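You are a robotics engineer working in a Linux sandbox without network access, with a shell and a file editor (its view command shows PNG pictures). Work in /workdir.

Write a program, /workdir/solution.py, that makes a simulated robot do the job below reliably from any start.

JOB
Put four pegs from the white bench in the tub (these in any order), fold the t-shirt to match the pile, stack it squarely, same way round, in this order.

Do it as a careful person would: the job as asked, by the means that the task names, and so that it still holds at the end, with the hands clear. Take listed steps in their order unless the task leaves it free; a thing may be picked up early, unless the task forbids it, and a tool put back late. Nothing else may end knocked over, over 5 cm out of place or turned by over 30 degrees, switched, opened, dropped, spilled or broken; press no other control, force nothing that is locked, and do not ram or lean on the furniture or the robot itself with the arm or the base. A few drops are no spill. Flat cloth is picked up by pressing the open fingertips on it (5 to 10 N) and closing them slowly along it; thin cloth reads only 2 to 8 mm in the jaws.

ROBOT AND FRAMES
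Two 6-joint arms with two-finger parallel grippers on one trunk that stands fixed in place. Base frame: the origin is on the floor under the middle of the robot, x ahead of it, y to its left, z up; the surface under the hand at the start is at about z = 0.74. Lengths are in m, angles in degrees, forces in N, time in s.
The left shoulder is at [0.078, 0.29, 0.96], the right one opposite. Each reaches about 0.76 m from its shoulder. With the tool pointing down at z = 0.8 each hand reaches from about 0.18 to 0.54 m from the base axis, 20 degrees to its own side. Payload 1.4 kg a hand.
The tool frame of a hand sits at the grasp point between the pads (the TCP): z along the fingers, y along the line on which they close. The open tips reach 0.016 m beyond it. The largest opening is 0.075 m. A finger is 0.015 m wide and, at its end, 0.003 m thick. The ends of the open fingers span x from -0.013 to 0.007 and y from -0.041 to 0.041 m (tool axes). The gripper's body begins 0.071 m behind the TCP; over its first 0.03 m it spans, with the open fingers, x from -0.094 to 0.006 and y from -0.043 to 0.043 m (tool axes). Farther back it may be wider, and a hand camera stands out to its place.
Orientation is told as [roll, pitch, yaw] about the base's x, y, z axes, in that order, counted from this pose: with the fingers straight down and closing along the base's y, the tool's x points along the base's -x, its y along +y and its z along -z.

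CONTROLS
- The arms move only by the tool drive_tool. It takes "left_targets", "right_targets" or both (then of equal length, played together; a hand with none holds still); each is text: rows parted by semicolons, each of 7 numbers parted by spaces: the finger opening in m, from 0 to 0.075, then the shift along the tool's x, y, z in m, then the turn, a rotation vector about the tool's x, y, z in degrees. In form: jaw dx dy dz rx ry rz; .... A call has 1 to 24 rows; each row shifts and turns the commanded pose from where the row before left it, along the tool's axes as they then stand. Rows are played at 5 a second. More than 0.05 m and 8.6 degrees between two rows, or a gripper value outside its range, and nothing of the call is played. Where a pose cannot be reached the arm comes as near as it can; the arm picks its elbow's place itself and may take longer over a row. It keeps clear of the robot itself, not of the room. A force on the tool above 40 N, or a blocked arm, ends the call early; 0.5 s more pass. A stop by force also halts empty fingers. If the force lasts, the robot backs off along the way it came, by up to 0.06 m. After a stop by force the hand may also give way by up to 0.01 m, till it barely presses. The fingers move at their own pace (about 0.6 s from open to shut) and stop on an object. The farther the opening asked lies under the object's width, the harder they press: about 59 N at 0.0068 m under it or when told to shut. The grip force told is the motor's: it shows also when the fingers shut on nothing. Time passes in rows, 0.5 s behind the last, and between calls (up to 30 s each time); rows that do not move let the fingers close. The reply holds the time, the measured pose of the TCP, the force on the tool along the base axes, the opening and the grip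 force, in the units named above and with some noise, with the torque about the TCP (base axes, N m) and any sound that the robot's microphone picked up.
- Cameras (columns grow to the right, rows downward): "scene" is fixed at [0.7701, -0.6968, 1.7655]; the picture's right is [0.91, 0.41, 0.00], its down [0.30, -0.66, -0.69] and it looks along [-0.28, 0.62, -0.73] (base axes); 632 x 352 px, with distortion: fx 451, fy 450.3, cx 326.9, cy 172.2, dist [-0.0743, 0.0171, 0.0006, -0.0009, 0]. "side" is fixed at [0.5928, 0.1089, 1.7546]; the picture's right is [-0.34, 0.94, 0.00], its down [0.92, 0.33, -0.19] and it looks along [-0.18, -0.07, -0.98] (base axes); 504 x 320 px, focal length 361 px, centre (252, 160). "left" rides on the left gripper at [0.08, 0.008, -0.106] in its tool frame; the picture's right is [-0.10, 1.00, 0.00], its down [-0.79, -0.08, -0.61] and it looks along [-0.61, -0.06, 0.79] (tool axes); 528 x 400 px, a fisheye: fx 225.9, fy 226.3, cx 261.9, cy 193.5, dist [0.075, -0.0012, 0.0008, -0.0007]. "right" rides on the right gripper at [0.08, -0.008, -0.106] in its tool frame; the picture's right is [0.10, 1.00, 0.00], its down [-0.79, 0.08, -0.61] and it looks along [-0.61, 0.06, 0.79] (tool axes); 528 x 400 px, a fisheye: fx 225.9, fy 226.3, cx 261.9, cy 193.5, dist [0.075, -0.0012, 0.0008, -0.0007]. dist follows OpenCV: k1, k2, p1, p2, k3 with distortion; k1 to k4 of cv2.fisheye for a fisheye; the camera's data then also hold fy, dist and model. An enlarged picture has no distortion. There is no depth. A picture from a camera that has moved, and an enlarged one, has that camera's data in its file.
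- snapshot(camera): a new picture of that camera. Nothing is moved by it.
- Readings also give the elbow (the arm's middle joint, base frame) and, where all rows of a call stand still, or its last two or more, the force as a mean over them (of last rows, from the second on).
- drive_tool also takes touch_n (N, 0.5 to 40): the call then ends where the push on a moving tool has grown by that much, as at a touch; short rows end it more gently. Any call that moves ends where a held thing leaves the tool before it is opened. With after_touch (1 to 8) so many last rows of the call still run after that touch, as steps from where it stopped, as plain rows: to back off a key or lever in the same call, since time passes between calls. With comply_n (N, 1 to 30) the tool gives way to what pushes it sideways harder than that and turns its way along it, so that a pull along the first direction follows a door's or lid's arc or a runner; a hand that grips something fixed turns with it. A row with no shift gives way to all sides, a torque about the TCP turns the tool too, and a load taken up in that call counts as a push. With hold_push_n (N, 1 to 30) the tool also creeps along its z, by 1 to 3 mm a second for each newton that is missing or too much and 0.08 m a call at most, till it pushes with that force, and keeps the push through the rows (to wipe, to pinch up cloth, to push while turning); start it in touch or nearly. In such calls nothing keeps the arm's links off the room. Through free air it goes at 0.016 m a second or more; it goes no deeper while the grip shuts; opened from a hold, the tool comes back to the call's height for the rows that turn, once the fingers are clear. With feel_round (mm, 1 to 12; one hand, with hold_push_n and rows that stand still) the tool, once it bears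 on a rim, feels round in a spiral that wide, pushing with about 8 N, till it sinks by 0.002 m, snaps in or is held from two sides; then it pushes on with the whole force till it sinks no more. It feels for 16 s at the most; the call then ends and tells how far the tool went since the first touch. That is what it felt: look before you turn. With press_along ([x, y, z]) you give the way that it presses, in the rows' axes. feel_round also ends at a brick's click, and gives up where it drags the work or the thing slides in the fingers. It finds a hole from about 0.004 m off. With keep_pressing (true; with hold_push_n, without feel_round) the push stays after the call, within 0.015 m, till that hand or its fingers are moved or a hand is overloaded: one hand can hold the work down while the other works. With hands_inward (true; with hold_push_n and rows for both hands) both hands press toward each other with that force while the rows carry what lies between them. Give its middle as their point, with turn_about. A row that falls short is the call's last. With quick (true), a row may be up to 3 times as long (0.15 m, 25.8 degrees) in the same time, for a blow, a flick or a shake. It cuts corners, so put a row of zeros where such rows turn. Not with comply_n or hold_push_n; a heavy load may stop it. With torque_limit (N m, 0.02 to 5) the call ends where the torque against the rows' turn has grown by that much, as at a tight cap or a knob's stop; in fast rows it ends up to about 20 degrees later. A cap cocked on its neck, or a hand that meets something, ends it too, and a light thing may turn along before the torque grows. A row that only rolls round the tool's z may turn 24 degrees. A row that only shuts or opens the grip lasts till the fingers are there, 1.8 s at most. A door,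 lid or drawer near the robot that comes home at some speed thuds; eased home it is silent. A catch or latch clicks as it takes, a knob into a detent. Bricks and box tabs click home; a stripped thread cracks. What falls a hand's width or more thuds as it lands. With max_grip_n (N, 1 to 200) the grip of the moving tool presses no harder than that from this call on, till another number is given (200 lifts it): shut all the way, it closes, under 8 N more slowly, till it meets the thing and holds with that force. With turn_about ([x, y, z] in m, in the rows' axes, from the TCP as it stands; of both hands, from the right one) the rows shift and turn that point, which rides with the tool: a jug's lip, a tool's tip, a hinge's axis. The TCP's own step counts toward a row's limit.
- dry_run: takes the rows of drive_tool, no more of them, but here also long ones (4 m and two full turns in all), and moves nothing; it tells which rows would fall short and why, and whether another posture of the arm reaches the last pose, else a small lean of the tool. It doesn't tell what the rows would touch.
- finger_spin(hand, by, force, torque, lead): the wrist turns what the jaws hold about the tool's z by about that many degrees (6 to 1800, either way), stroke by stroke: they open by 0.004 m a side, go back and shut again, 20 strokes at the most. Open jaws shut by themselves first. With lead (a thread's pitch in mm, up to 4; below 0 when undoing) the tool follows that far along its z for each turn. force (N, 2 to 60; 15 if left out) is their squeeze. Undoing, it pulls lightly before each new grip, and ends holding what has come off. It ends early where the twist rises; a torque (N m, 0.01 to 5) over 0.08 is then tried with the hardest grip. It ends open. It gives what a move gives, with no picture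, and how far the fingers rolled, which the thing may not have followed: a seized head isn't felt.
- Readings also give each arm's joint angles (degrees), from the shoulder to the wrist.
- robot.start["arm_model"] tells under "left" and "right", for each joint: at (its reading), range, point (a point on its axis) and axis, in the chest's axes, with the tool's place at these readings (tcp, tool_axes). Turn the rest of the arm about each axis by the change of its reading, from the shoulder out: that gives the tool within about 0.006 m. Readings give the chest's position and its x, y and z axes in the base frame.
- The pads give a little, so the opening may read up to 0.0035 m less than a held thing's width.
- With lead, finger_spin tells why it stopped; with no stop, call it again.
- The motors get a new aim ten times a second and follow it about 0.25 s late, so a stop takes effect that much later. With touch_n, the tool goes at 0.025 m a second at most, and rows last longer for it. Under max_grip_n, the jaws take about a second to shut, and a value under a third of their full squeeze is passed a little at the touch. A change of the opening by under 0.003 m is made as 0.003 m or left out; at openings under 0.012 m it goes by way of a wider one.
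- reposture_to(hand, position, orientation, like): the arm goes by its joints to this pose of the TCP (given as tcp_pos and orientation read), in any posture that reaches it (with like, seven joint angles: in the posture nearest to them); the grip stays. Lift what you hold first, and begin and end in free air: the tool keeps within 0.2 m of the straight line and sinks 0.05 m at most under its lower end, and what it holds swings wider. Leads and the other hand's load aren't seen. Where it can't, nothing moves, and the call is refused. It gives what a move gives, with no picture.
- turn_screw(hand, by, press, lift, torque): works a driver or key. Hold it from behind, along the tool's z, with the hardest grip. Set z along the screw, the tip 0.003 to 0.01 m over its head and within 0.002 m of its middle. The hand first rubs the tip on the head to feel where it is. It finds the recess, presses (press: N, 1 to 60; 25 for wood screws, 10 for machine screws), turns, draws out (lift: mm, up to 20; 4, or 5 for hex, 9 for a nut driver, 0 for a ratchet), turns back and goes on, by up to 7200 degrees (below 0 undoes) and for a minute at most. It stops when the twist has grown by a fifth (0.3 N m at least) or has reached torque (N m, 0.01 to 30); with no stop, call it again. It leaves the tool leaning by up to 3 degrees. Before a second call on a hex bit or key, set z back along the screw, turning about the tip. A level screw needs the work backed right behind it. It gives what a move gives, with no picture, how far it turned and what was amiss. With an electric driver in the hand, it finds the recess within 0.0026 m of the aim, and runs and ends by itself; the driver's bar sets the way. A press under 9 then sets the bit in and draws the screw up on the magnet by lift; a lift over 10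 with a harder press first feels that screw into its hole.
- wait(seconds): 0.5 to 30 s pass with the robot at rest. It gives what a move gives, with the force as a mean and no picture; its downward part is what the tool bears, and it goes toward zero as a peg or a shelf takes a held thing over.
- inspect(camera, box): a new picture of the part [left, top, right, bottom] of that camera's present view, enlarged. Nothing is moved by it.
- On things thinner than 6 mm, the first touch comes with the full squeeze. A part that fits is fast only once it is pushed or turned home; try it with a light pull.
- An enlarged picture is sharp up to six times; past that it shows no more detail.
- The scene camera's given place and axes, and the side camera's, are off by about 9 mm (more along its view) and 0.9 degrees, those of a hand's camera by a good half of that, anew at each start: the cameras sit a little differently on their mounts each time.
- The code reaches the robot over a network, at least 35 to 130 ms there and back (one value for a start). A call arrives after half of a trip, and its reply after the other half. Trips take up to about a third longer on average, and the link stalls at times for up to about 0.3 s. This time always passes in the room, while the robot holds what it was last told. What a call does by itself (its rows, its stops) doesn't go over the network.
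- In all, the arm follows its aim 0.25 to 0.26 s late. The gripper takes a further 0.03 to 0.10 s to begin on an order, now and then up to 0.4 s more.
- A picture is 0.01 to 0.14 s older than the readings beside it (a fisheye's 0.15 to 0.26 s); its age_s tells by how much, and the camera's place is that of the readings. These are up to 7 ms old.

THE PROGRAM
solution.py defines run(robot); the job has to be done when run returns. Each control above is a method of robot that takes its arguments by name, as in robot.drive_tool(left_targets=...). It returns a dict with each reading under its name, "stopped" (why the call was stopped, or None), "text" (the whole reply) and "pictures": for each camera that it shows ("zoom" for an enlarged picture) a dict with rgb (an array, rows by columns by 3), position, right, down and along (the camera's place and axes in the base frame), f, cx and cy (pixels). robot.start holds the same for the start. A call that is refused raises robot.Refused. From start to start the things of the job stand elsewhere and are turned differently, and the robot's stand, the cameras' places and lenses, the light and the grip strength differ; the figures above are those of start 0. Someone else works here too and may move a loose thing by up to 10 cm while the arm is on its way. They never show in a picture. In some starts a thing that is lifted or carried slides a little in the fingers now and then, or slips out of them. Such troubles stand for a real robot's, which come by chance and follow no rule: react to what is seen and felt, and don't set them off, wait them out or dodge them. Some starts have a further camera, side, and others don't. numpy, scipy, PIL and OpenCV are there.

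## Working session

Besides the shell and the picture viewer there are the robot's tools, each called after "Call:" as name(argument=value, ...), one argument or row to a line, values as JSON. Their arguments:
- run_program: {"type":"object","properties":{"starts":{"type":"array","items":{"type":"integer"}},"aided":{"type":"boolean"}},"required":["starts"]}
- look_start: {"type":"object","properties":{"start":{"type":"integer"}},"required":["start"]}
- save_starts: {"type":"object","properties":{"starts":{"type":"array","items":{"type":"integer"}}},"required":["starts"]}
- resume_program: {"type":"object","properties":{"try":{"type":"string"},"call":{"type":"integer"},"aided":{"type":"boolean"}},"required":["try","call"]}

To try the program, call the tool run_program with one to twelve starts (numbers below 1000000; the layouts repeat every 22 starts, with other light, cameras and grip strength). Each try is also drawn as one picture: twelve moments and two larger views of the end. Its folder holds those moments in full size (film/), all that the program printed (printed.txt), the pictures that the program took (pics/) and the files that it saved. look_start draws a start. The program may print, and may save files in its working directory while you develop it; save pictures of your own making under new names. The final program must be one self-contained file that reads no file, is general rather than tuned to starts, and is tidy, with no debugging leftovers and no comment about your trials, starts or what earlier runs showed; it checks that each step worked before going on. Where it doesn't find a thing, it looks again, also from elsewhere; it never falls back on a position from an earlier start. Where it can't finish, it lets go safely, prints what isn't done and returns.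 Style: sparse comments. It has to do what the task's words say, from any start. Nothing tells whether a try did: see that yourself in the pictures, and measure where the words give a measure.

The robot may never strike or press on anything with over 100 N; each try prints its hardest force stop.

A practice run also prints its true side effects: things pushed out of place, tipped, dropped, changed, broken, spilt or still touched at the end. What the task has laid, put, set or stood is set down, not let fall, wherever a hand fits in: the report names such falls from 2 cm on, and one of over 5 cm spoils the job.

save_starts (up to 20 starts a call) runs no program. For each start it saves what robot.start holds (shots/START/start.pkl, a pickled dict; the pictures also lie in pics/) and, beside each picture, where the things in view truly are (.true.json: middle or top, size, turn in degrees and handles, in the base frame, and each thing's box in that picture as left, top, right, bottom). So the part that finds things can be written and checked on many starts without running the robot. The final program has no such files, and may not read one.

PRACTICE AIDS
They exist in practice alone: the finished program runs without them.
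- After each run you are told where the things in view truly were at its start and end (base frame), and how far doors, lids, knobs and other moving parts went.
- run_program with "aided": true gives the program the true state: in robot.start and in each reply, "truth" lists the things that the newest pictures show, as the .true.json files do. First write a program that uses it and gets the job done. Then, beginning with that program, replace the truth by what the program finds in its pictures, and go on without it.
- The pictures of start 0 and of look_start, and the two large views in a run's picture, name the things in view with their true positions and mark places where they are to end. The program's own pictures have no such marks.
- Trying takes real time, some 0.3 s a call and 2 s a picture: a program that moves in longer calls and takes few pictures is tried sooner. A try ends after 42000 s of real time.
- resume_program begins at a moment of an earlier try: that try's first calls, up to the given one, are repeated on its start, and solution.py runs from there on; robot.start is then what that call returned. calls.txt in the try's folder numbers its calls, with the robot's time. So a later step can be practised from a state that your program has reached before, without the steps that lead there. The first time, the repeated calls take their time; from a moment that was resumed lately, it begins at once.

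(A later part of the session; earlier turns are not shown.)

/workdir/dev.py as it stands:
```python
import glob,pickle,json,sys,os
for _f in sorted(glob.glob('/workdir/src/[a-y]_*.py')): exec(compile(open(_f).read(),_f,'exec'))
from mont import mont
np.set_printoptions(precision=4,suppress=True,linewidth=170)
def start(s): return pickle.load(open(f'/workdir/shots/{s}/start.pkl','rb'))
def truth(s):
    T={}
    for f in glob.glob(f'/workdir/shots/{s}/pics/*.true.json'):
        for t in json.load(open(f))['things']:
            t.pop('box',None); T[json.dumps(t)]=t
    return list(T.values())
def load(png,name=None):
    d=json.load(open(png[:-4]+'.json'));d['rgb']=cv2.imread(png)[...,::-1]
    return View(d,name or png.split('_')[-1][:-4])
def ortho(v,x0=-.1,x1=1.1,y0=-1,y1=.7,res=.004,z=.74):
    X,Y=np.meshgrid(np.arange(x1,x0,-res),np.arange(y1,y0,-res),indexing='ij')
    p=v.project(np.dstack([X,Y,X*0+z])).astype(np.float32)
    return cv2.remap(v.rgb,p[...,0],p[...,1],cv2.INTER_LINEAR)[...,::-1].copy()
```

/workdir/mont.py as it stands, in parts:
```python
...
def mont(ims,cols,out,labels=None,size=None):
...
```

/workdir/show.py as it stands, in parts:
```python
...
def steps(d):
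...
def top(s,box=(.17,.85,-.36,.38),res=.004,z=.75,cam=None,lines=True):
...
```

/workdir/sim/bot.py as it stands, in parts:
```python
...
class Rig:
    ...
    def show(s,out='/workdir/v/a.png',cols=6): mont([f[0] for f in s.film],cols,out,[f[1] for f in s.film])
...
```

View /workdir/v/a.png

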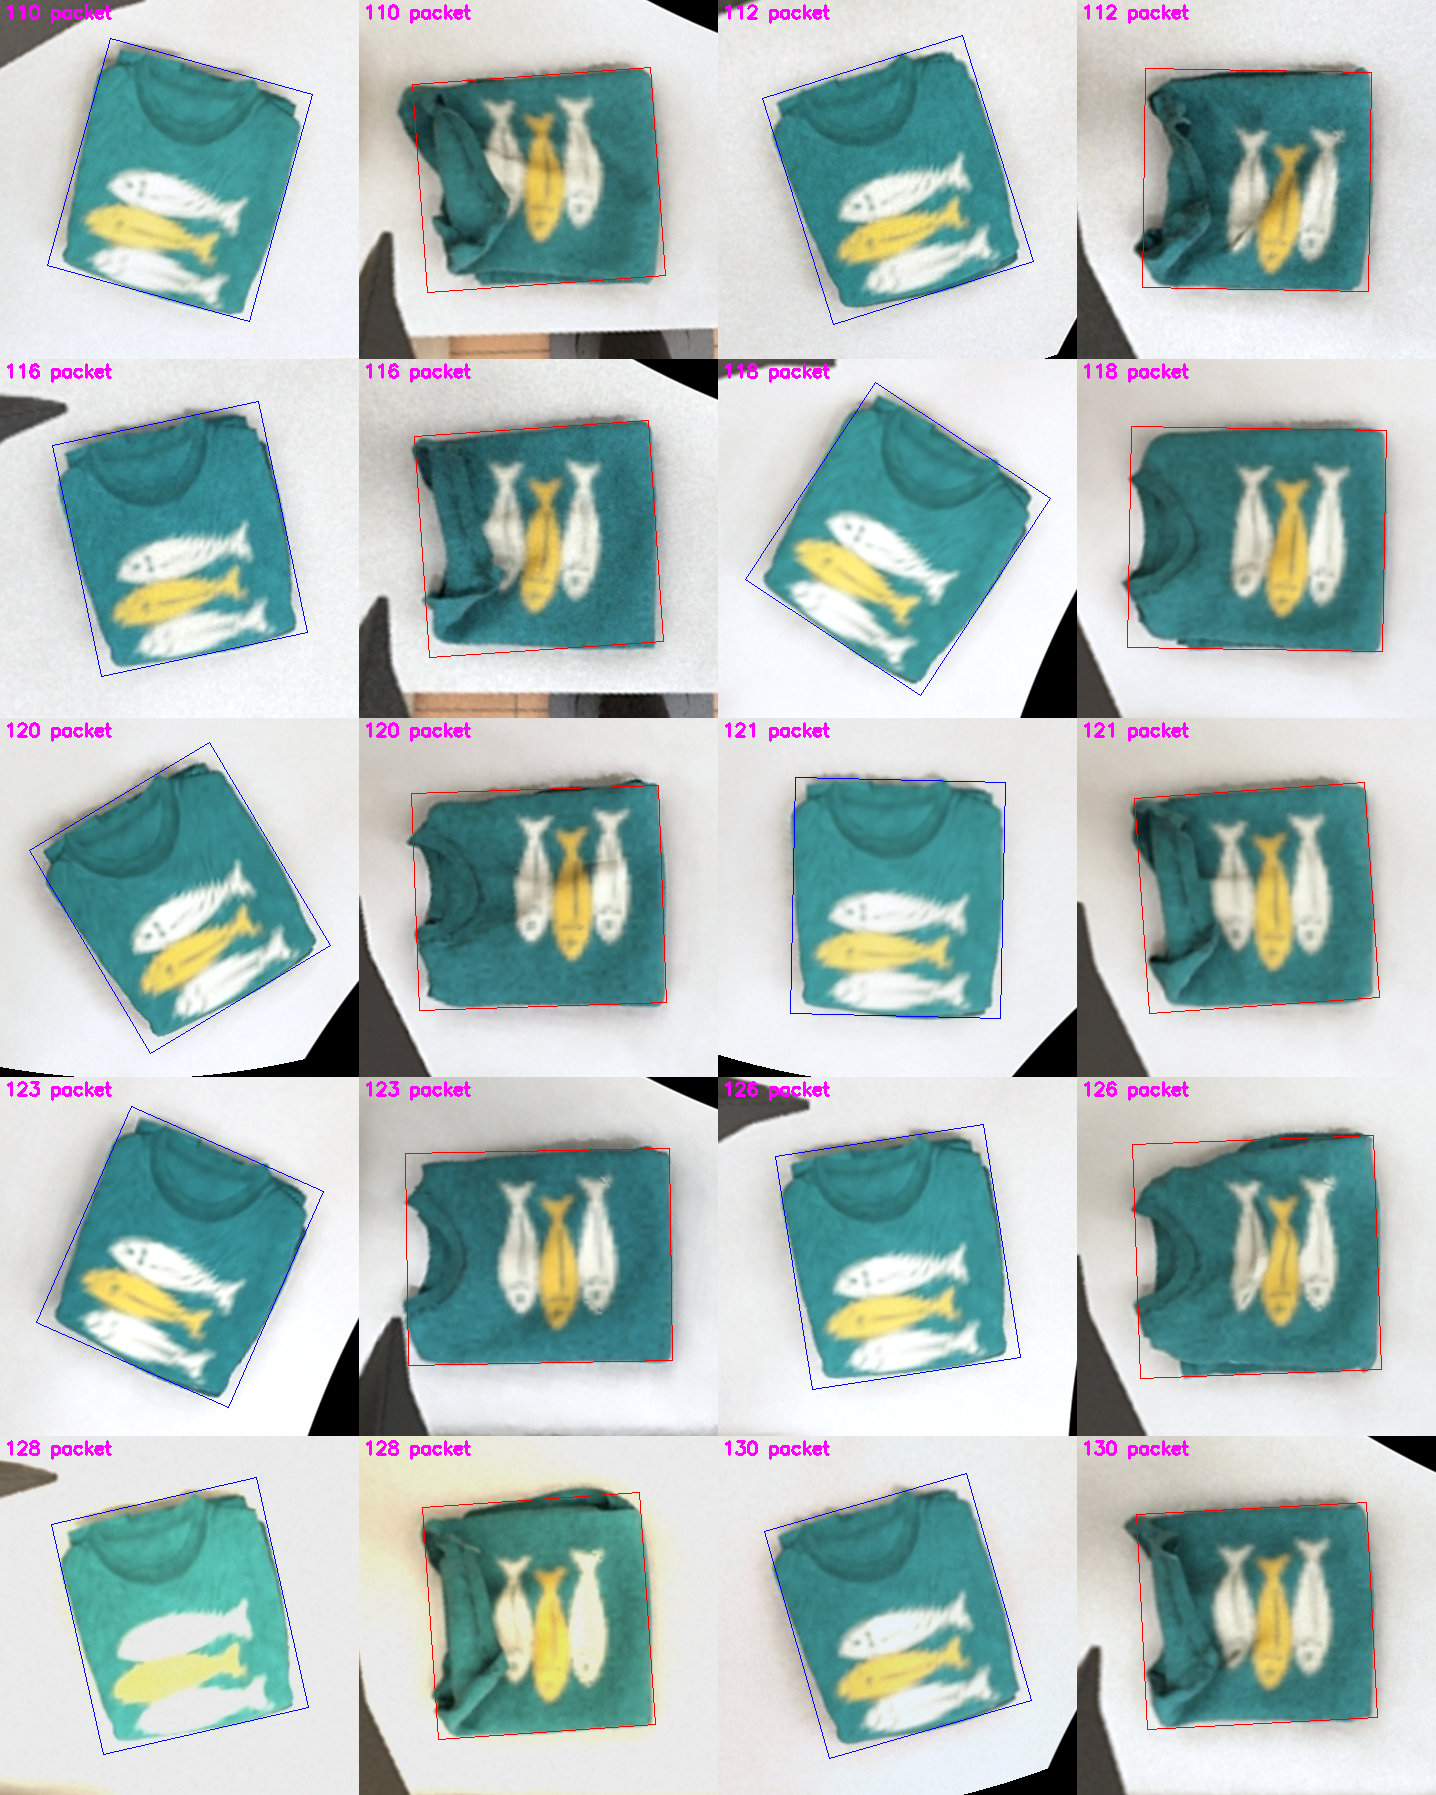

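```bash
cd /workdir; export OPENBLAS_NUM_THREADS=1; for d in runs/026_*; do echo == $d; grep -n -E "strip \[|packet \[" $d/log.txt | cut -c1-150 | head -0; awk '/STEP Shirt.work strip/{f=1} f{print} /STEP Stack.work/{f=0}' $d/log.txt | grep -E "strip \[|pinched|FAIL|easiest|>" | cut -c1-170; done
```

```text
== runs/026_start110
[221 351s 7084] strip [ 0.405 -0.039] 90.0 [0.235 0.099] 0.0072 0.9718
[221 351s 7084] easiest [2.3893]
[222 358s 7232] pinched [[0.3282, -0.2543, 0.7548], [0.48, -0.2543, 0.7393]] [0.0045, 0.0044] [8.1, 5.7]
== runs/026_start112
[156 248s 4717] strip [ 0.408 -0.026] 89.0 [0.227 0.104] 0.01 0.9708
[156 248s 4717] easiest [2.4656, 10.7971]
[157 255s 4877] pinched [[0.3301, -0.2309, 0.7442], [0.4824, -0.2256, 0.74]] [0.0035, 0.0031] [5.3, 7.0]
== runs/026_start116
[174 273s 5439] strip [ 0.41  -0.017] 90.0 [0.233 0.103] 0.0092 0.9702
[174 273s 5439] easiest [2.384, 14.0609]
[175 279s 5563] pinched [[0.3293, -0.2345, 0.7518], [0.4926, -0.2309, 0.7421]] [0.0033, 0.0037] [7.1, 7.4]
== runs/026_start117
== runs/026_start118
[200 298s 5578] strip [ 0.417 -0.05 ] 90.0 [0.233 0.102] 0.0108 0.9733
[200 298s 5578] easiest [2.4108]
[202 306s 5719] pinched [[0.3401, -0.2677, 0.7555], [0.5034, -0.2575, 0.7437]] [0.0038, 0.0034] [7.9, 7.6]
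== runs/026_start120
[185 305s 6419] strip [ 0.417 -0.042] 91.0 [0.228 0.101] 0.0142 0.9719
[185 305s 6419] easiest [2.4828]
[186 312s 6549] pinched [[0.3394, -0.2498, 0.751], [0.4975, -0.2507, 0.74]] [0.0046, 0.0038] [7.5, 5.6]
== runs/026_start121
[194 300s 5682] strip [ 0.404 -0.05 ] 89.0 [0.235 0.099] 0.0105 0.9697
[194 300s 5682] easiest []
[194 300s 5682] FAIL the hands cannot reach the cloth there
[199 306s 5810] pinched [[0.4801, 0.1643, 0.7417], [0.4748, -0.2649, 0.7398]] [0.0035, 0.0027] [6.7, 5.4]
[209 332s 6664] pinched [[0.5264, 0.1989, 0.7394], [0.5067, -0.2081, 0.7398]] [0.0035, 0.0035] [5.5, 4.7]
[218 343s 7053] easiest [1.5507]
[219 349s 7158] pinched [[0.5862, 0.1598, 0.7408], [0.6598, -0.1842, 0.7428]] [0.0031, 0.0031] [5.9, 4.7]
[225 355s 7345] strip [ 0.412 -0.053] 89.0 [0.233 0.099] 0.0144 0.9816
[225 355s 7345] easiest [2.4156]
[226 361s 7483] pinched [[0.329, -0.2632, 0.7481], [0.4811, -0.2748, 0.7402]] [0.0039, 0.0031] [6.8, 6.6]
== runs/026_start123
[295 391s 5341] strip [ 0.403 -0.041] 90.0 [0.23  0.099] 0.0087 0.9826
[295 391s 5342] easiest [2.6855]
[296 398s 5484] pinched [[0.3272, -0.2595, 0.7557], [0.4851, -0.2533, 0.7421]] [0.0034, 0.0036] [7.3, 6.5]
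== runs/026_start126
[187 296s 5785] strip [ 0.421 -0.055] 91.0 [0.221 0.107] 0.0138 0.9583
[187 296s 5786] easiest [2.3779]
[189 303s 5938] pinched [[0.3439, -0.2601, 0.7534], [0.5088, -0.2555, 0.7427]] [0.0038, 0.0036] [8.5, 7.4]
== runs/026_start128
[212 320s 4905] strip [ 0.404 -0.044] 92.0 [0.233 0.1  ] 0.0091 0.9774
[212 320s 4906] easiest [2.3864]
[213 326s 5046] pinched [[0.3311, -0.2566, 0.7451], [0.4938, -0.2439, 0.741]] [0.0026, 0.0036] [6.1, 6.0]
== runs/026_start129
[238 378s 8013] strip [ 0.405 -0.042] 90.0 [0.233 0.096] 0.0105 0.9773
[238 378s 8013] easiest [2.4232]
[239 384s 8105]   > the right upper arm leant on something, up to 5 N
[239 384s 8105] pinched [[0.3303, -0.262, 0.7495], [0.4842, -0.2479, 0.7412]] [0.0, 0.0032] [8.6, 8.3]
[239 384s 8105] FAIL the fingers did not get hold of the cloth
== runs/026_start130
[242 368s 6588] strip [ 0.396 -0.048] 91.0 [0.234 0.099] 0.012 0.9735
[242 368s 6588] easiest [2.2665]
[243 374s 6715] pinched [[0.323, -0.2582, 0.7454], [0.4782, -0.2649, 0.7408]] [0.0044, 0.0039] [6.3, 6.7]
```

```bash
cd /workdir; export OPENBLAS_NUM_THREADS=1; cat > tmp/hf.py <<'E'
exec(open('/workdir/show.py').read().split("if __name__")[0])
import glob
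ims=[];L=[]
for d in sorted(glob.glob('runs/026_*')):
    S=steps(d)
    for i,s in enumerate(S):
        if s['label']=='packet':
            p=[q for q in S[:i] if q['label']=='fold'][-1];c=p['lines'][-2].mean(0)
            ims.append(top(p,(c[0]-.15,c[0]+.15,c[1]-.28,c[1]+.28),.0012,.752)[:248,:464]);L.append(d.split('start')[-1])
mont(ims,3,'/workdir/v/a.png',L)
E
python3 - < tmp/hf.py
```

```text
(no output)
```

View /workdir/v/a.png

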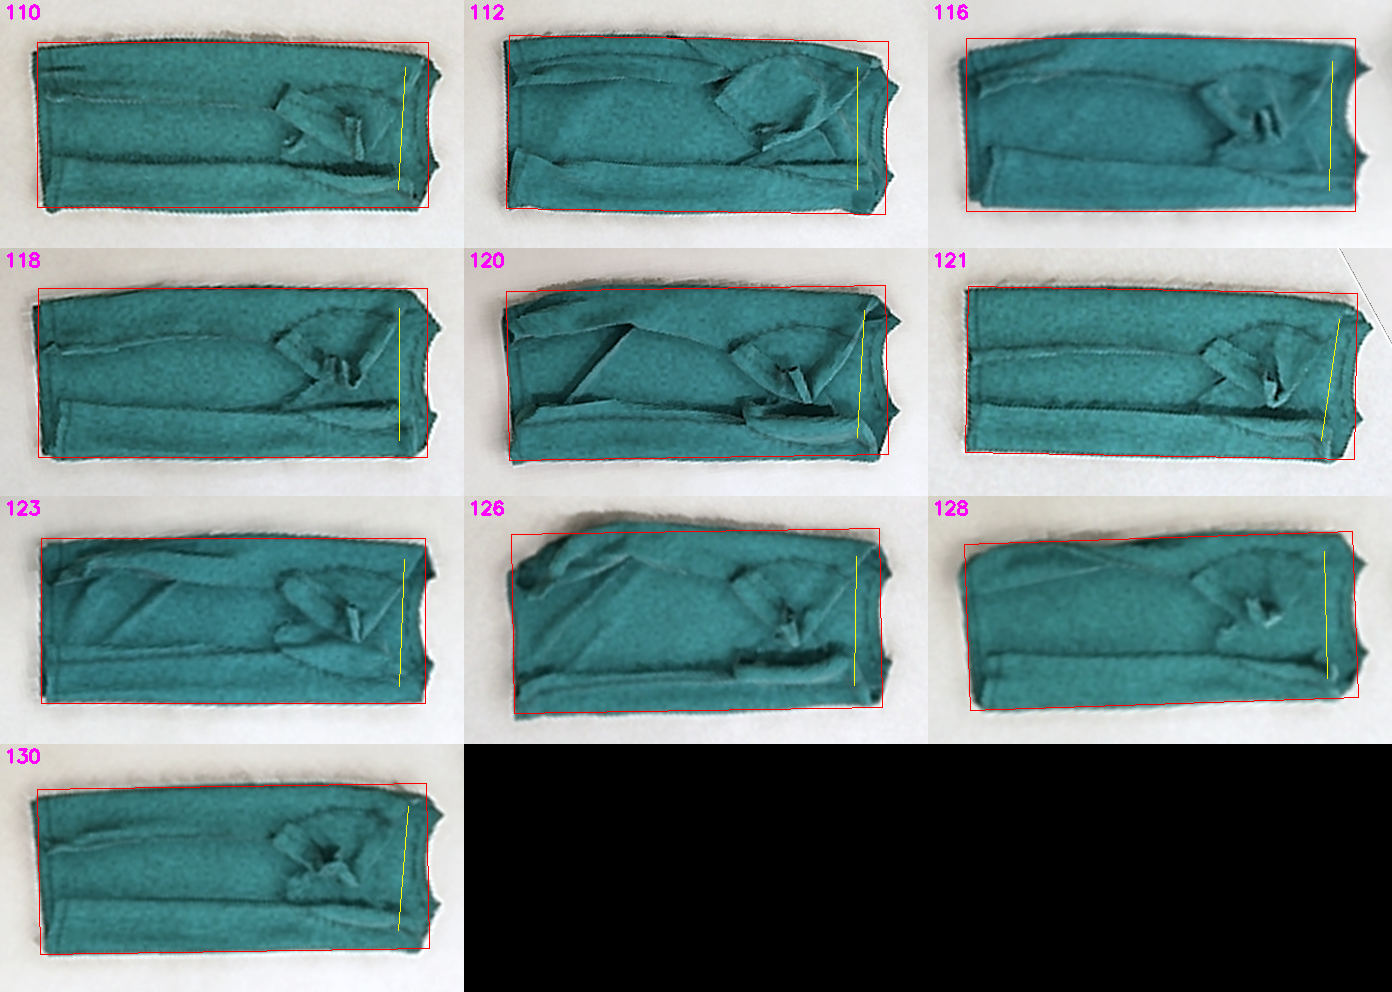

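```bash
cd /workdir; cat src/c_body.py
```

```text
# ---------------------------------------------------------------- motion

# How firmly a hand's yaw, lean and sideways tilt are held to the wish, per degree.
LOOSE = (0.004, 0.008, 0.008)
LEVEL = (0.03, 0.02, 0.6)
SQUARE = (0.1, 0.02, 0.3)
SUPPLE = (0.04, 0.025, 0.025)
STIFF = (0.2, 0.1, 0.1)
RIGID = (0.6, 0.6, 0.6)
PARK = np.array([26.0, -32, 66, 83, 70, 83])
TRUNK_HALF = np.array([0.125, 0.38])
TRUNK_TOP = 0.884
TRUNK_MARGIN = np.repeat([0.016, 0.032, 0.045, 0.032], [11, 3, 1, 8])

# A place for the fingertips, with the yaw and slant wished there and the tie to the station before.
Station = namedtuple("Station", "tip yaw firm tie slant", defaults=(LOOSE, SUPPLE, (0, 0)))
Plan = namedtuple("Plan", "cost poses")
Row = namedtuple("Row", "pos axes jaw press", defaults=(0,))


def tool_axes(angles):
    yaw, lean, tilt = np.moveaxis(np.asarray(angles, float), -1, 0)
    return turn(UP * yaw[..., None]) @ turn(np.stack([tilt, -lean, 0 * yaw], -1)) @ DOWNWARD


def tip_of(pose):
    return pose[0] + TIP * pose[1][:, 2]


def yaw_of(pose):
    return heading(pose[1][:, 1]) - 90


def apart(a, b):
    """For each ball of a, its gap to the nearest ball of b."""
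    p, q = a[..., :3], np.swapaxes(b[..., :3], -1, -2)
    squares = (p * p).sum(-1)[..., None] + (q * q).sum(-2)[..., None, :] - 2 * p @ q
    return (np.sqrt(np.maximum(squares, 0)) - b[..., None, :, 3]).min(-1) - a[..., 3]


def strain_of(slack, softness):
    """Grows smoothly as a limit is neared."""
    excess = (2 - slack) / softness
    return 0.6 * (np.log1p(np.exp(np.clip(excess, -12, 12))) + np.maximum(excess - 12, 0))


class Room:
    """What the arms have to keep clear of: the bench, the wall on the left, and upright boxes."""

    def __init__(self):
        self.wall = 0.47
        self.boxes = {"trunk": (Frame((0, 0), 0), TRUNK_HALF, TRUNK_TOP - 0.046, TRUNK_TOP),
                      "post": (Frame((0, 0), 0), (0.04, 0.04), 0.9, 2.0)}

    def clearance(self, balls, caution):
        x, y, z, radius = np.moveaxis(balls, -1, 0)
        pressed_in = np.maximum(BENCH - (z - radius)[..., -2:].min(-1, keepdims=True), 0)
        gap = np.minimum(z + pressed_in - BENCH, self.wall - y)
        for name, (frame, half, low, high) in self.boxes.items():
            (c, s), dx, dy = frame.axes[0], x - frame.origin[0], y - frame.origin[1]
            off = np.array([abs(c * dx + s * dy) - half[0], abs(c * dy - s * dx) - half[1],
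                            np.maximum(low - z, z - high)])
            margin = TRUNK_MARGIN + caution if name == "trunk" else 0
            gap = np.minimum(gap, np.sqrt((np.maximum(off, 0) ** 2).sum(0)) + np.minimum(off.max(0), 0) - margin)
        return gap - radius


class Body:
    """The two arms: where they truly are, and how they can get to other places."""

    def __init__(self, robot):
        self.robot = robot
        self.now = robot.start
        self.room = Room()
        chest = np.array(self.now["chest position"], float)
        self.arm, self.model = ({h: Arm(h, self.now["arm_model"][h], chest) for h in HANDS} for _ in range(2))
        self.order = {h: self.reading(h) for h in HANDS}
        self.row = {h: Row(*self.pose(h), OPEN) for h in HANDS}
        self.aim = {h: self.joints(h) for h in HANDS}
        self.picked_at = dict(self.row)
        self.unsure, self.caution, self.urge = set(), 0.0, 0.0

    def reading(self, hand):
        angles = self.now[hand + "_orientation"]
        return (np.array(self.now[hand + "_tcp_pos"], float),
                Rotation.from_euler("xyz", angles, degrees=True).as_matrix() @ DOWNWARD)

    def joints(self, hand):
        return self.model[hand].solve(*self.reading(hand))[0]

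    def pose(self, hand):
        return self.arm[hand].forward(self.joints(hand))

    def tip(self, hand):
        return tip_of(self.pose(hand))

    def width(self, hand):
        return self.now[hand + "_gripper_width"]

    def force(self, hand):
        return np.array(self.now[hand + "_contact_force"], float)

    def call(self, control, **arguments):
        try:
            self.now = {**self.now, **getattr(self.robot, control)(**arguments)}
        except self.robot.Refused as refusal:
            raise Failure("the robot refused a call (%s)" % refusal) from refusal

    def gaps(self, joints, jaws):
        """For each arm named, the room that its balls leave to the other arm and to the things around."""
        balls = {h: self.arm[h].balls(joints[h] if h in joints else PARK, jaws[h]) for h in HANDS}
        return {h: (apart(balls[h], balls[OTHER[h]]), self.room.clearance(balls[h], self.caution)) for h in joints}

    def slack(self, hands, tips, angles, jaw):
        """How far these poses are from every limit; one unit is a degree or 2 mm."""
        axes = tool_axes(angles)
        solved = {h: self.arm[h].solve(tips[:, i] - TIP * axes[..., i, :, 2], axes[..., i, :, :])
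                  for i, h in enumerate(hands)}
        parts = [room - 3 for _, room in solved.values()]
        for other, around in self.gaps({h: q for h, (q, _) in solved.items()}, dict.fromkeys(HANDS, jaw)).values():
            parts += [(other[..., :-4] - 0.016 - self.caution) * 500, (around[..., :-4] - 0.005) * 500]
        return np.concatenate(parts, -1)

    def first_guesses(self, hand, stations, flips):
        """Wished and trial angles of one hand, for each way round that it may be turned."""
        arm, tips = self.arm[hand], np.array([s.tip for s in stations])
        out, leans = arm.bearing(tips), np.arange(5.0, 110, 5)[:, None]
        for flip in flips:
            yaw = np.array([s.yaw for s in stations], float)
            off = wrap((yaw - out).mean() + flip)
            yaw += off - (yaw - out).mean()
            if abs(off) < 125 or len(flips) == 1:
                start = out + np.clip(yaw - out, -100, 100)
                trial = np.dstack([start + 0 * leans, leans[..., None] * way(out - start)])
                axes = tool_axes(trial)
                room = arm.solve(tips - TIP * axes[..., 2], axes)[1].min(-1)
                slants = [Frame((0, 0), angle).local(s.slant) for angle, s in zip(yaw, stations)]
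                yield np.c_[yaw, slants], trial[np.minimum(room, 7).argmax(0), np.arange(len(yaw))]

    def plan(self, paths, jaw=0.05, flips=(0, 180)):
        """Poses through the stations of each hand, the other being parked; None if there are none."""
        hands = list(paths)
        tips, firm, tie = (np.stack([[s[k] for s in paths[h]] for h in hands], 1).astype(float) for k in (0, 2, 3))
        if max(norm(tips[:, i, :2] - self.arm[h].base).max() for i, h in enumerate(hands)) > 0.76:
            return None
        guesses = list(itertools.product(*(self.first_guesses(h, paths[h], flips) for h in hands)))
        count, size = len(tips), 3 * len(hands)
        wish, x = np.array(guesses).transpose(2, 0, 3, 1, 4).reshape(2, -1, count * size)
        steps = tie.reshape(-1, 1)[size:] * (np.eye(count * size)[size:] - np.eye(count * size)[:-size])
        spring = np.diag(firm.ravel() ** 2) + steps.T @ steps
        nudges = np.vstack([np.zeros(size), 0.1 * np.eye(size)]).reshape(-1, 1, 1, len(hands), 3)
        best, lowest = None, np.full(len(x), np.inf)
        for stride in np.geomspace(22, 1.5, 20):
            slack = self.slack(hands, tips, x.reshape(-1, count, len(hands), 3) + nudges, jaw)
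            strain = strain_of(slack, max(stride / 4, 1))
            pull = (x - wish) @ spring
            cost = (pull * (x - wish)).sum(1) + (strain_of(slack[0], 1) ** 2).sum((1, 2))
            for k in np.flatnonzero(slack[0].min((1, 2)) > -0.5):
                if best is None or cost[k] < best[0]:
                    best = cost[k], x[k].copy()
            slope = (strain[1:] - strain[0]).transpose(1, 2, 0, 3) / 0.1
            matrix = np.tile(spring + 2e-4 * np.eye(count * size), (len(x), 1, 1))
            for k in range(count):
                part = slice(k * size, (k + 1) * size)
                matrix[:, part, part] += slope[:, k] @ np.swapaxes(slope[:, k], 1, 2)
            step = np.linalg.solve(matrix, (pull + apply(slope, strain[0]).reshape(len(x), -1))[..., None])[..., 0]
            x = x - step * np.minimum(1, stride / (abs(step).max(1, keepdims=True) + 1e-9))
            lowest = np.minimum(lowest, cost)
            going = (abs(step).max(1) > 0.7) & ((stride > 10) | (lowest < 3 * (best[0] if best else 100) + 5))
            x, wish, lowest = x[going], wish[going], lowest[going]
            if not len(x):
                break
        if best is None or best[0] > 150:
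            return None
        axes = tool_axes(best[1].reshape(count, -1, 3))
        return Plan(best[0], {h: list(zip(tips[:, i] - TIP * axes[:, i, :, 2], axes[:, i]))
                              for i, h in enumerate(hands)})

    def drive(self, rows, **options):
        """One call with rows for one hand or both; tells whether all of them ran."""
        order, last, aim = dict(self.order), dict(self.row), dict(self.aim)
        for hand, path in rows.items():
            arm, text = self.arm[hand], []
            aims = arm.solve(np.array([row.pos for row in path]), np.array([row.axes for row in path]))[0]
            aims = np.clip(aims, arm.range[:, 0] + 1, arm.range[:, 1] - 1)
            leads = [row.press * arm.pressing(q) if row.press else 0 * q for row, q in zip(path, aims)]
            for pos, axes, row in zip(*self.model[hand].forward(aims + leads), path):
                last_pos, last_axes = order[hand]
                shift, spin = last_axes.T @ (pos - last_pos), turn_of(last_axes.T @ axes)
                if norm(shift) > 0.0499 or norm(spin) > 8.55:
                    options["quick"] = True
                if last[hand].jaw and not row.jaw:
                    self.picked_at[hand] = row
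                order[hand], last[hand] = (pos, axes), row
                text.append(" ".join("%.5f" % v for v in (row.jaw, *shift, *spin)))
            aim[hand] = aims[-1]
            _S[hand] = aims  #DEV
            options[hand + "_targets"] = "; ".join(text)
        self.call("drive_tool", **options)
        self.order, self.row, self.aim = order, last, aim
        short = "out of reach" in self.now["text"]
        if short:
            self.unsure |= set(rows)
        if "would meet" in self.now["text"] or "near the" in (self.now["stopped"] or ""):
            self.caution = min(self.caution + 0.003, 0.009)
        if self.now["stopped"] or short:
            log("cut", [(h, self.joints(h), self.arm[h].bias, len(_S[h]), _S[h].round(1).tolist()) for h in rows])  #DEV
            for hand in rows:
                self.stand(hand, self.reading(hand))
            return False
        return True

    def stand(self, hand, pose):
        self.order[hand], self.aim[hand] = pose, self.model[hand].solve(*pose)[0]
        shut = self.now[hand + "_grasp_force"] > 10 and self.width(hand) < 0.025
        self.row[hand] = self.row[hand]._replace(jaw=0 if shut else np.clip(self.width(hand), 0.004, OPEN), press=0)

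    def let_go(self):
        """Sets down whatever the hands hold, opens them and draws them clear."""
        holding = [h for h in HANDS if not self.row[h].jaw and self.width(h) > 0.0008]
        if any(self.pose(h)[0][2] > self.picked_at[h].pos[2] + 0.095 for h in holding):
            middle = len(holding) > 1 and self.plan({h: [Station([0.4, 0.11 * SIGN[h], BENCH + 0.05], 0)] for h in HANDS})
            back = Plan(0, {h: [(self.picked_at[h].pos + 0.05 * UP, self.picked_at[h].axes)] for h in holding})
            with contextlib.suppress(Failure):
                Move(self).begin(middle or back).attempt()
        move = Move(self).press(holding, 0)
        move.follow({h: [(at(move.last(h).pos, self.picked_at[h].pos[2] + 0.004), move.last(h).axes)] for h in holding}) \
            .attempt(touch_n=12)
        low = [h for h in HANDS if self.tip(h)[2] < BENCH + 0.12 or not self.row[h].jaw]
        move = Move(self).press(low, 0).grip(low, 0.03).pause(2)
        move.follow({h: [(pos + [np.clip(0.4 - pos[0], -0.02, 0.03), 0, 0.08], axes)]
                     for h in low for pos, axes, _, _ in [move.last(h)]}, 0.2).attempt(max_grip_n=200)

    def park(self):
        """Takes both hands up and back, where they hide nothing and see the whole bench."""
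        for _ in range(3):
            with contextlib.suppress(Failure):
                if Move(self).park().attempt():
                    break
        else:
            self.unsure = set(HANDS)
        for hand in sorted(self.unsure):
            pos, axes = self.model[hand].forward(PARK)
            angles = Rotation.from_matrix(axes @ DOWNWARD).as_euler("xyz", degrees=True)
            with contextlib.suppress(Failure):
                self.call("reposture_to", hand=hand, position=pos.tolist(), orientation=angles.tolist(),
                          like=np.insert(PARK, 2, 0).tolist())
                self.stand(hand, self.reading(hand) if self.now["stopped"] else (pos, axes))
                self.unsure.remove(hand)


class Move:
    """Collects the rows of a movement of one hand or both, and plays them."""

    def __init__(self, body):
        self.body = body
        self.rows = {h: [Row(*body.arm[h].forward(body.aim[h]), *body.row[h][2:])] for h in HANDS}
        self.moving = set()

    def last(self, hand):
        return self.rows[hand][-1]

    def add(self, rows):
        self.moving |= set(rows)
        count = max(map(len, rows.values()), default=0)
        for hand in HANDS:
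            self.rows[hand] += rows.get(hand, [self.last(hand)] * count)
        return self

    def follow(self, paths, speed=0.25, jaw=None):
        """Straight lines through the poses of each hand, kept in step; the fingers go to an opening meanwhile."""
        if not paths:
            return self
        first = {h: self.last(h) for h in paths}
        pos, axes = ({h: np.array([p[k] for p in [first[h], *path]]) for h, path in paths.items()} for k in (0, 1))
        spins = {h: turn_of(np.swapaxes(a[:-1], 1, 2) @ a[1:]) for h, a in axes.items()}
        opening = {h: 0 if jaw is None else jaw - first[h].jaw for h in paths}
        effort = np.max([np.maximum(np.maximum(norm(np.diff(pos[h], axis=0)), abs(opening[h]) / 2) * 5 / speed,
                                    norm(spins[h]) / min(8 + 40 * speed, 24)) for h in paths], 0)
        done = np.r_[0, np.cumsum(effort + 1e-9)]
        shares = np.linspace(0, 1, max(int(done[-1] + 0.97), 1) + 1)[1:]
        marks = np.interp(shares * done[-1], done, np.arange(len(done)))
        legs = np.minimum(marks.astype(int), len(effort) - 1)
        return self.add({h: [Row(pos[h][k] + part * (pos[h][k + 1] - pos[h][k]), axes[h][k] @ turn(part * spins[h][k]),
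                                 first[h].jaw + share * opening[h], first[h].press)
                             for k, part, share in zip(legs, marks - legs, shares)] for h in paths})

    def take(self, plan, first, last=None, speed=0.25, jaw=None):
        """Follows a plan from one of its stations to another."""
        last = first if last is None else last
        return self.follow({h: p[first:last + 1 or None] for h, p in plan.poses.items()}, speed, jaw)

    def grip(self, hands, jaw, rows=1):
        """Works the fingers over so many rows; the slight jiggle keeps these rows short."""
        shares = np.linspace(0, 1, rows + 1)[1:]
        return self.add({h: [Row(pos + UP * 2e-4 * (k % 2 - 0.5), axes, was + (jaw - was) * share, press)
                             for k, share in enumerate(shares)] for h in hands for pos, axes, was, press in [self.last(h)]})

    def press(self, hands, force, rows=1):
        """Changes the force with which the fingertips bear on what is under them."""
        return self.add({h: [self.last(h)._replace(press=press) for press in np.linspace(self.last(h).press, force, rows + 1)[1:]]
                         for h in hands})

    def pause(self, rows):
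        return self.add({h: [self.last(h)] * rows for h in self.moving})

    def swing(self, goals, jaws=()):
        """Takes the hands by their joints to these joint angles, bending round what is in the way."""
        body, share = self.body, np.linspace(0, 1, 21)[:, None]
        first = {h: body.arm[h].solve(*self.last(h)[:2])[0] for h in HANDS}
        jaws = {h: jaws[h] if h in jaws else self.last(h).jaw for h in HANDS}
        goals = {h: q for h, q in goals.items() if abs(q - first[h]).max() > 0.3 or jaws[h] != self.last(h).jaw}
        if not goals:
            return self
        dice, best = np.random.default_rng(0), (-np.inf, None)
        for sizes in (np.zeros(5), np.linspace(4, 20, 25), np.linspace(15, 45, 50)):
            ways, stagger = dict(first), np.resize([0, 0.25, -0.25, 0.5, -0.5], (len(sizes), 1, 1)) * (len(goals) - 1)
            for h, goal in goals.items():
                done = np.clip((share - np.maximum(SIGN[h] * stagger, 0)) / (1 - abs(stagger)), 0, 1)
                bulge = dice.normal([-0.2, -0.5, 0, -0.2, 0, 0], [0.6, 0.4, 0.6, 0.6, 0.4, 0.4], (len(sizes), 1, 6))
                ways[h] = first[h] + (goal - first[h]) * done + bulge * sizes[:, None, None] * np.sin(np.pi * done)
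                ways[h] = np.clip(ways[h], body.arm[h].range[:, 0] + [1, 1, 8, 1, 1, 1], body.arm[h].range[:, 1] - 1)
            gaps = body.gaps(ways, jaws)
            ahead = [body.arm[h].outreach(ways[h])[..., None] - 0.03 for h in goals]
            gaps = np.concatenate([gap for h in goals for gap in gaps[h]] + ahead, -1)
            grown = 0.1 * np.maximum(share - abs(stagger), 0)
            need = np.minimum(np.minimum(gaps[:, :1] + grown, gaps[:, -1:] + grown[:, ::-1]), 0.035)
            spare = np.minimum((gaps - need).min((1, 2)) + 0.012, 0)
            if spare.max() > best[0]:
                best = spare.max(), {h: ways[h][spare.argmax()] for h in goals}
            if best[0] >= 0:
                break
        if sizes[0] > 10: log("swing", best[0])  #DEV
        if best[0] < -0.02:
            raise Failure("there is no clear way for the arm")
        effort = 1e-9
        for h, q in best[1].items():
            pos, axes = body.arm[h].forward(q)
            spins = turn_of(np.swapaxes(axes[:-1], 1, 2) @ axes[1:])
            off_trunk = norm(np.maximum(abs(pos[1:]) - [*TRUNK_HALF, TRUNK_TOP], 0))
            stride = np.interp(off_trunk - 5 * body.caution, [0.1, 0.2], [0.04, 0.12])
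            effort = np.maximum(effort, np.max([norm(np.diff(pos, axis=0)) / stride, norm(spins) / 22,
                                                abs(np.diff(q, axis=0)).max(1) / 20], 0))
        done = np.r_[0, np.cumsum(effort)]
        pace = np.r_[0.6, np.ones(max(int(np.ceil(done[-1] - 1.5)), 0)), 0.65, 0.25]
        marks = np.cumsum(pace) * done[-1] / pace.sum()
        return self.add({h: [Row(*pose, jaws[h]) for pose in zip(*body.arm[h].forward(
            np.array([np.interp(marks, done, column) for column in q.T]).T))] for h, q in best[1].items()})

    def begin(self, plan, jaw=None, station=0):
        """Swings to a station of a plan, and parks the hand that has no part in it."""
        return self.swing({h: self.body.arm[h].solve(*plan.poses[h][station])[0] if h in plan.poses else PARK
                           for h in HANDS}, {h: jaw for h in plan.poses if jaw is not None})

    def park(self):
        return self.swing(dict.fromkeys(HANDS, PARK), {h: 0.015 for h in HANDS if self.last(h).jaw}).pause(1)

    def attempt(self, **options):
        count = len(self.rows["left"]) - 1
        return not count or all(self.body.drive({h: [self.rows[h][k] for k in part] for h in self.moving}, **options)
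                                for part in np.array_split(np.arange(1, count + 1), -(-count // 24)))

    def play(self, **options):
        if not self.attempt(**options):
            raise Failure("a movement was stopped (%s)" % (self.body.now["stopped"] or "out of reach"))
```

```bash
cd /workdir; export OPENBLAS_NUM_THREADS=1; cat > tmp/hf2.py <<'E'
exec(open('/workdir/show.py').read().split("if __name__")[0])
import glob
ims=[];L=[]
for d in sorted(glob.glob('runs/017_*')+glob.glob('runs/020_*')):
    S=[s for s in steps(d) if 'pile' in s]
    print(d,[s['label'] for s in S])
    for i,s in enumerate(S[:-1]):
        if s['label'] in('fold','half') and len(s['lines'])>1 and abs(s['lines'][-1][0][1]-s['lines'][-1][1][1])<.08:
            c=s['lines'][-2].mean(0);a=top(s,(c[0]-.15,c[0]+.15,c[1]-.28,c[1]-.1),.0012,.752)[:248,:148]
            b=top(S[i+1],(c[0]-.15,c[0]+.15,c[1]-.02,c[1]+.31),.0012,.76,lines=False)[:248,:272]
            ims.append(np.hstack([b,a]));L.append(d[5:])
mont(ims,4,'/workdir/v/a.png',L)
E
python3 - < tmp/hf2.py | cut -c1-200; grep -h variant runs/020_*/log.txt | cut -c1-150
```

```text
runs/017_start1 ['any', 'hem', 'over', 'any', 'any', 'over', 'any', 'under', 'over', 'over', 'over', 'fold', 'fold', 'draw', 'draw', 'draw', 'draw', 'draw', 'draw', 'draw', 'draw', 'draw', 'draw', 'dr
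runs/017_start11 ['any', 'any', 'hem', 'under', 'over', 'over', 'over', 'over', 'fold', 'fold', 'draw', 'turn', 'draw', 'draw', 'draw', 'draw', 'draw', 'draw', 'draw', 'draw', 'end']
runs/017_start12 ['any', 'hem', 'under', 'over', 'over', 'any', 'over', 'over', 'fold', 'fold', 'draw', 'turn', 'draw', 'draw', 'draw', 'draw', 'end']
runs/017_start14 ['any', 'any', 'hem', 'any', 'under', 'over', 'fold', 'fold', 'draw', 'draw', 'draw', 'draw', 'draw', 'draw', 'draw', 'draw', 'draw', 'draw', 'draw', 'draw', 'draw', 'draw', 'draw', '
runs/017_start15 ['any', 'hem', 'any', 'any', 'over', 'hem', 'under', 'over', 'hem', 'under', 'any', 'over', 'any', 'end']
runs/017_start17 ['any', 'any', 'any', 'hem', 'under', 'over', 'any', 'any', 'any', 'over', 'over', 'over', 'over', 'fold', 'fold', 'draw', 'turn', 'draw', 'draw', 'draw', 'end']
runs/017_start2 ['any', 'any', 'hem', 'under', 'over', 'over', 'over', 'over', 'over', 'over', 'over', 'over', 'over', 'fold', 'fold', 'draw', 'turn', 'draw', 'turn', 'draw', 'draw', 'end']
runs/017_start20 ['any', 'hem', 'under', 'over', 'any', 'hem', 'hem', 'under', 'over', 'over', 'over', 'over', 'over', 'over', 'over', 'over', 'end']
runs/017_start21 ['any', 'over', 'any', 'over', 'any', 'over', 'over', 'over', 'over', 'over', 'over', 'over', 'over', 'over', 'over', 'over', 'over', 'hem', 'end']
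runs/017_start4 ['any', 'any', 'hem', 'any', 'under', 'any', 'under', 'any', 'hem', 'any', 'hem', 'any', 'over', 'over', 'any', 'end']
runs/017_start5 ['any', 'any', 'any', 'any', 'over', 'hem', 'any', 'over', 'over', 'over', 'over', 'over', 'over', 'over', 'fold', 'fold', 'end']
runs/017_start9 ['any', 'over', 'hem', 'hem', 'under', 'over', 'over', 'over', 'fold', 'fold', 'any', 'over', 'fold', 'fold', 'any', 'over', 'fold', 'fold', 'end']
runs/020_start1 ['any', 'any', 'hem', 'any', 'hem', 'side', 'side', 'crease', 'fold', 'fold', 'tow', 'end']
runs/020_start11 ['any', 'any', 'any', 'any', 'any', 'hem', 'any', 'any', 'hem', 'end']
runs/020_start12 ['any', 'any', 'hem', 'side', 'any', 'side', 'crease', 'crease', 'crease', 'fold', 'fold', 'tow', 'end']
runs/020_start14 ['any', 'any', 'hem', 'any', 'hem', 'side', 'crease', 'crease', 'crease', 'crease', 'crease', 'crease', 'any', 'end']
runs/020_start15 ['any', 'any', 'hem', 'any', 'side', 'crease', 'crease', 'crease', 'crease', 'fold', 'fold', 'nearer', 'tow', 'tow', 'end']
runs/020_start17 ['any', 'any', 'any', 'any', 'crease', 'crease', 'crease', 'crease', 'crease', 'crease', 'fold', 'fold', 'tow', 'end']
runs/020_start2 ['any', 'any', 'hem', 'any', 'crease', 'crease', 'any', 'any', 'any', 'any', 'end']
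runs/020_start20 ['any', 'any', 'any', 'any', 'hem', 'any', 'any', 'any', 'any', 'hem', 'hem', 'end']
runs/020_start21 ['any', 'any', 'hem', 'side', 'crease', 'crease', 'crease', 'crease', 'crease', 'fold', 'fold', 'nearer', 'tow', 'end']
runs/020_start4 ['any', 'any', 'any', 'any', 'side', 'crease', 'crease', 'crease', 'crease', 'crease', 'crease', 'hem', 'end']
runs/020_start5 ['any', 'any', 'any', 'hem', 'side', 'crease', 'fold', 'fold', 'tow', 'end']
runs/020_start9 ['any', 'any', 'hem', 'side', 'crease', 'crease', 'crease', 'fold', 'fold', 'nearer', 'tow', 'end']
[0 0s 0] variant {'pre': 0, 'inset': 0.03, 'up': 0.022, 'end': 0.015, 'splay': 0}
[0 0s 0] variant {'pre': ('left', 'right'), 'inset': 0.04, 'up': 0.022, 'end': 0.015, 'splay': 0}
[0 0s 0] variant {'pre': 0, 'inset': 0.03, 'up': 0.045, 'end': 0.015, 'splay': 25}
[0 0s 0] variant {'pre': ('left', 'right'), 'inset': 0.04, 'up': 0.045, 'end': 0.015, 'splay': 0}
[0 0s 0] variant {'pre': ('left', 'right'), 'inset': 0.03, 'up': 0.022, 'end': 0.015, 'splay': 25}
[0 0s 0] variant {'pre': 0, 'inset': 0.04, 'up': 0.022, 'end': 0.015, 'splay': 0}
[0 0s 0] variant {'pre': ('left', 'right'), 'inset': 0.04, 'up': 0.022, 'end': 0.015, 'splay': 25}
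[0 0s 0] variant {'pre': ('left', 'right'), 'inset': 0.03, 'up': 0.045, 'end': 0.015, 'splay': 0}
[0 0s 0] variant {'pre': ('left', 'right'), 'inset': 0.04, 'up': 0.045, 'end': 0.015, 'splay': 0}
[0 0s 0] variant {'pre': ('left', 'right'), 'inset': 0.03, 'up': 0.045, 'end': 0.015, 'splay': 0}
[0 0s 0] variant {'pre': 0, 'inset': 0.04, 'up': 0.045, 'end': 0.015, 'splay': 25}
[0 0s 0] variant {'pre': ('left', 'right'), 'inset': 0.03, 'up': 0.022, 'end': 0.015, 'splay': 0}
```

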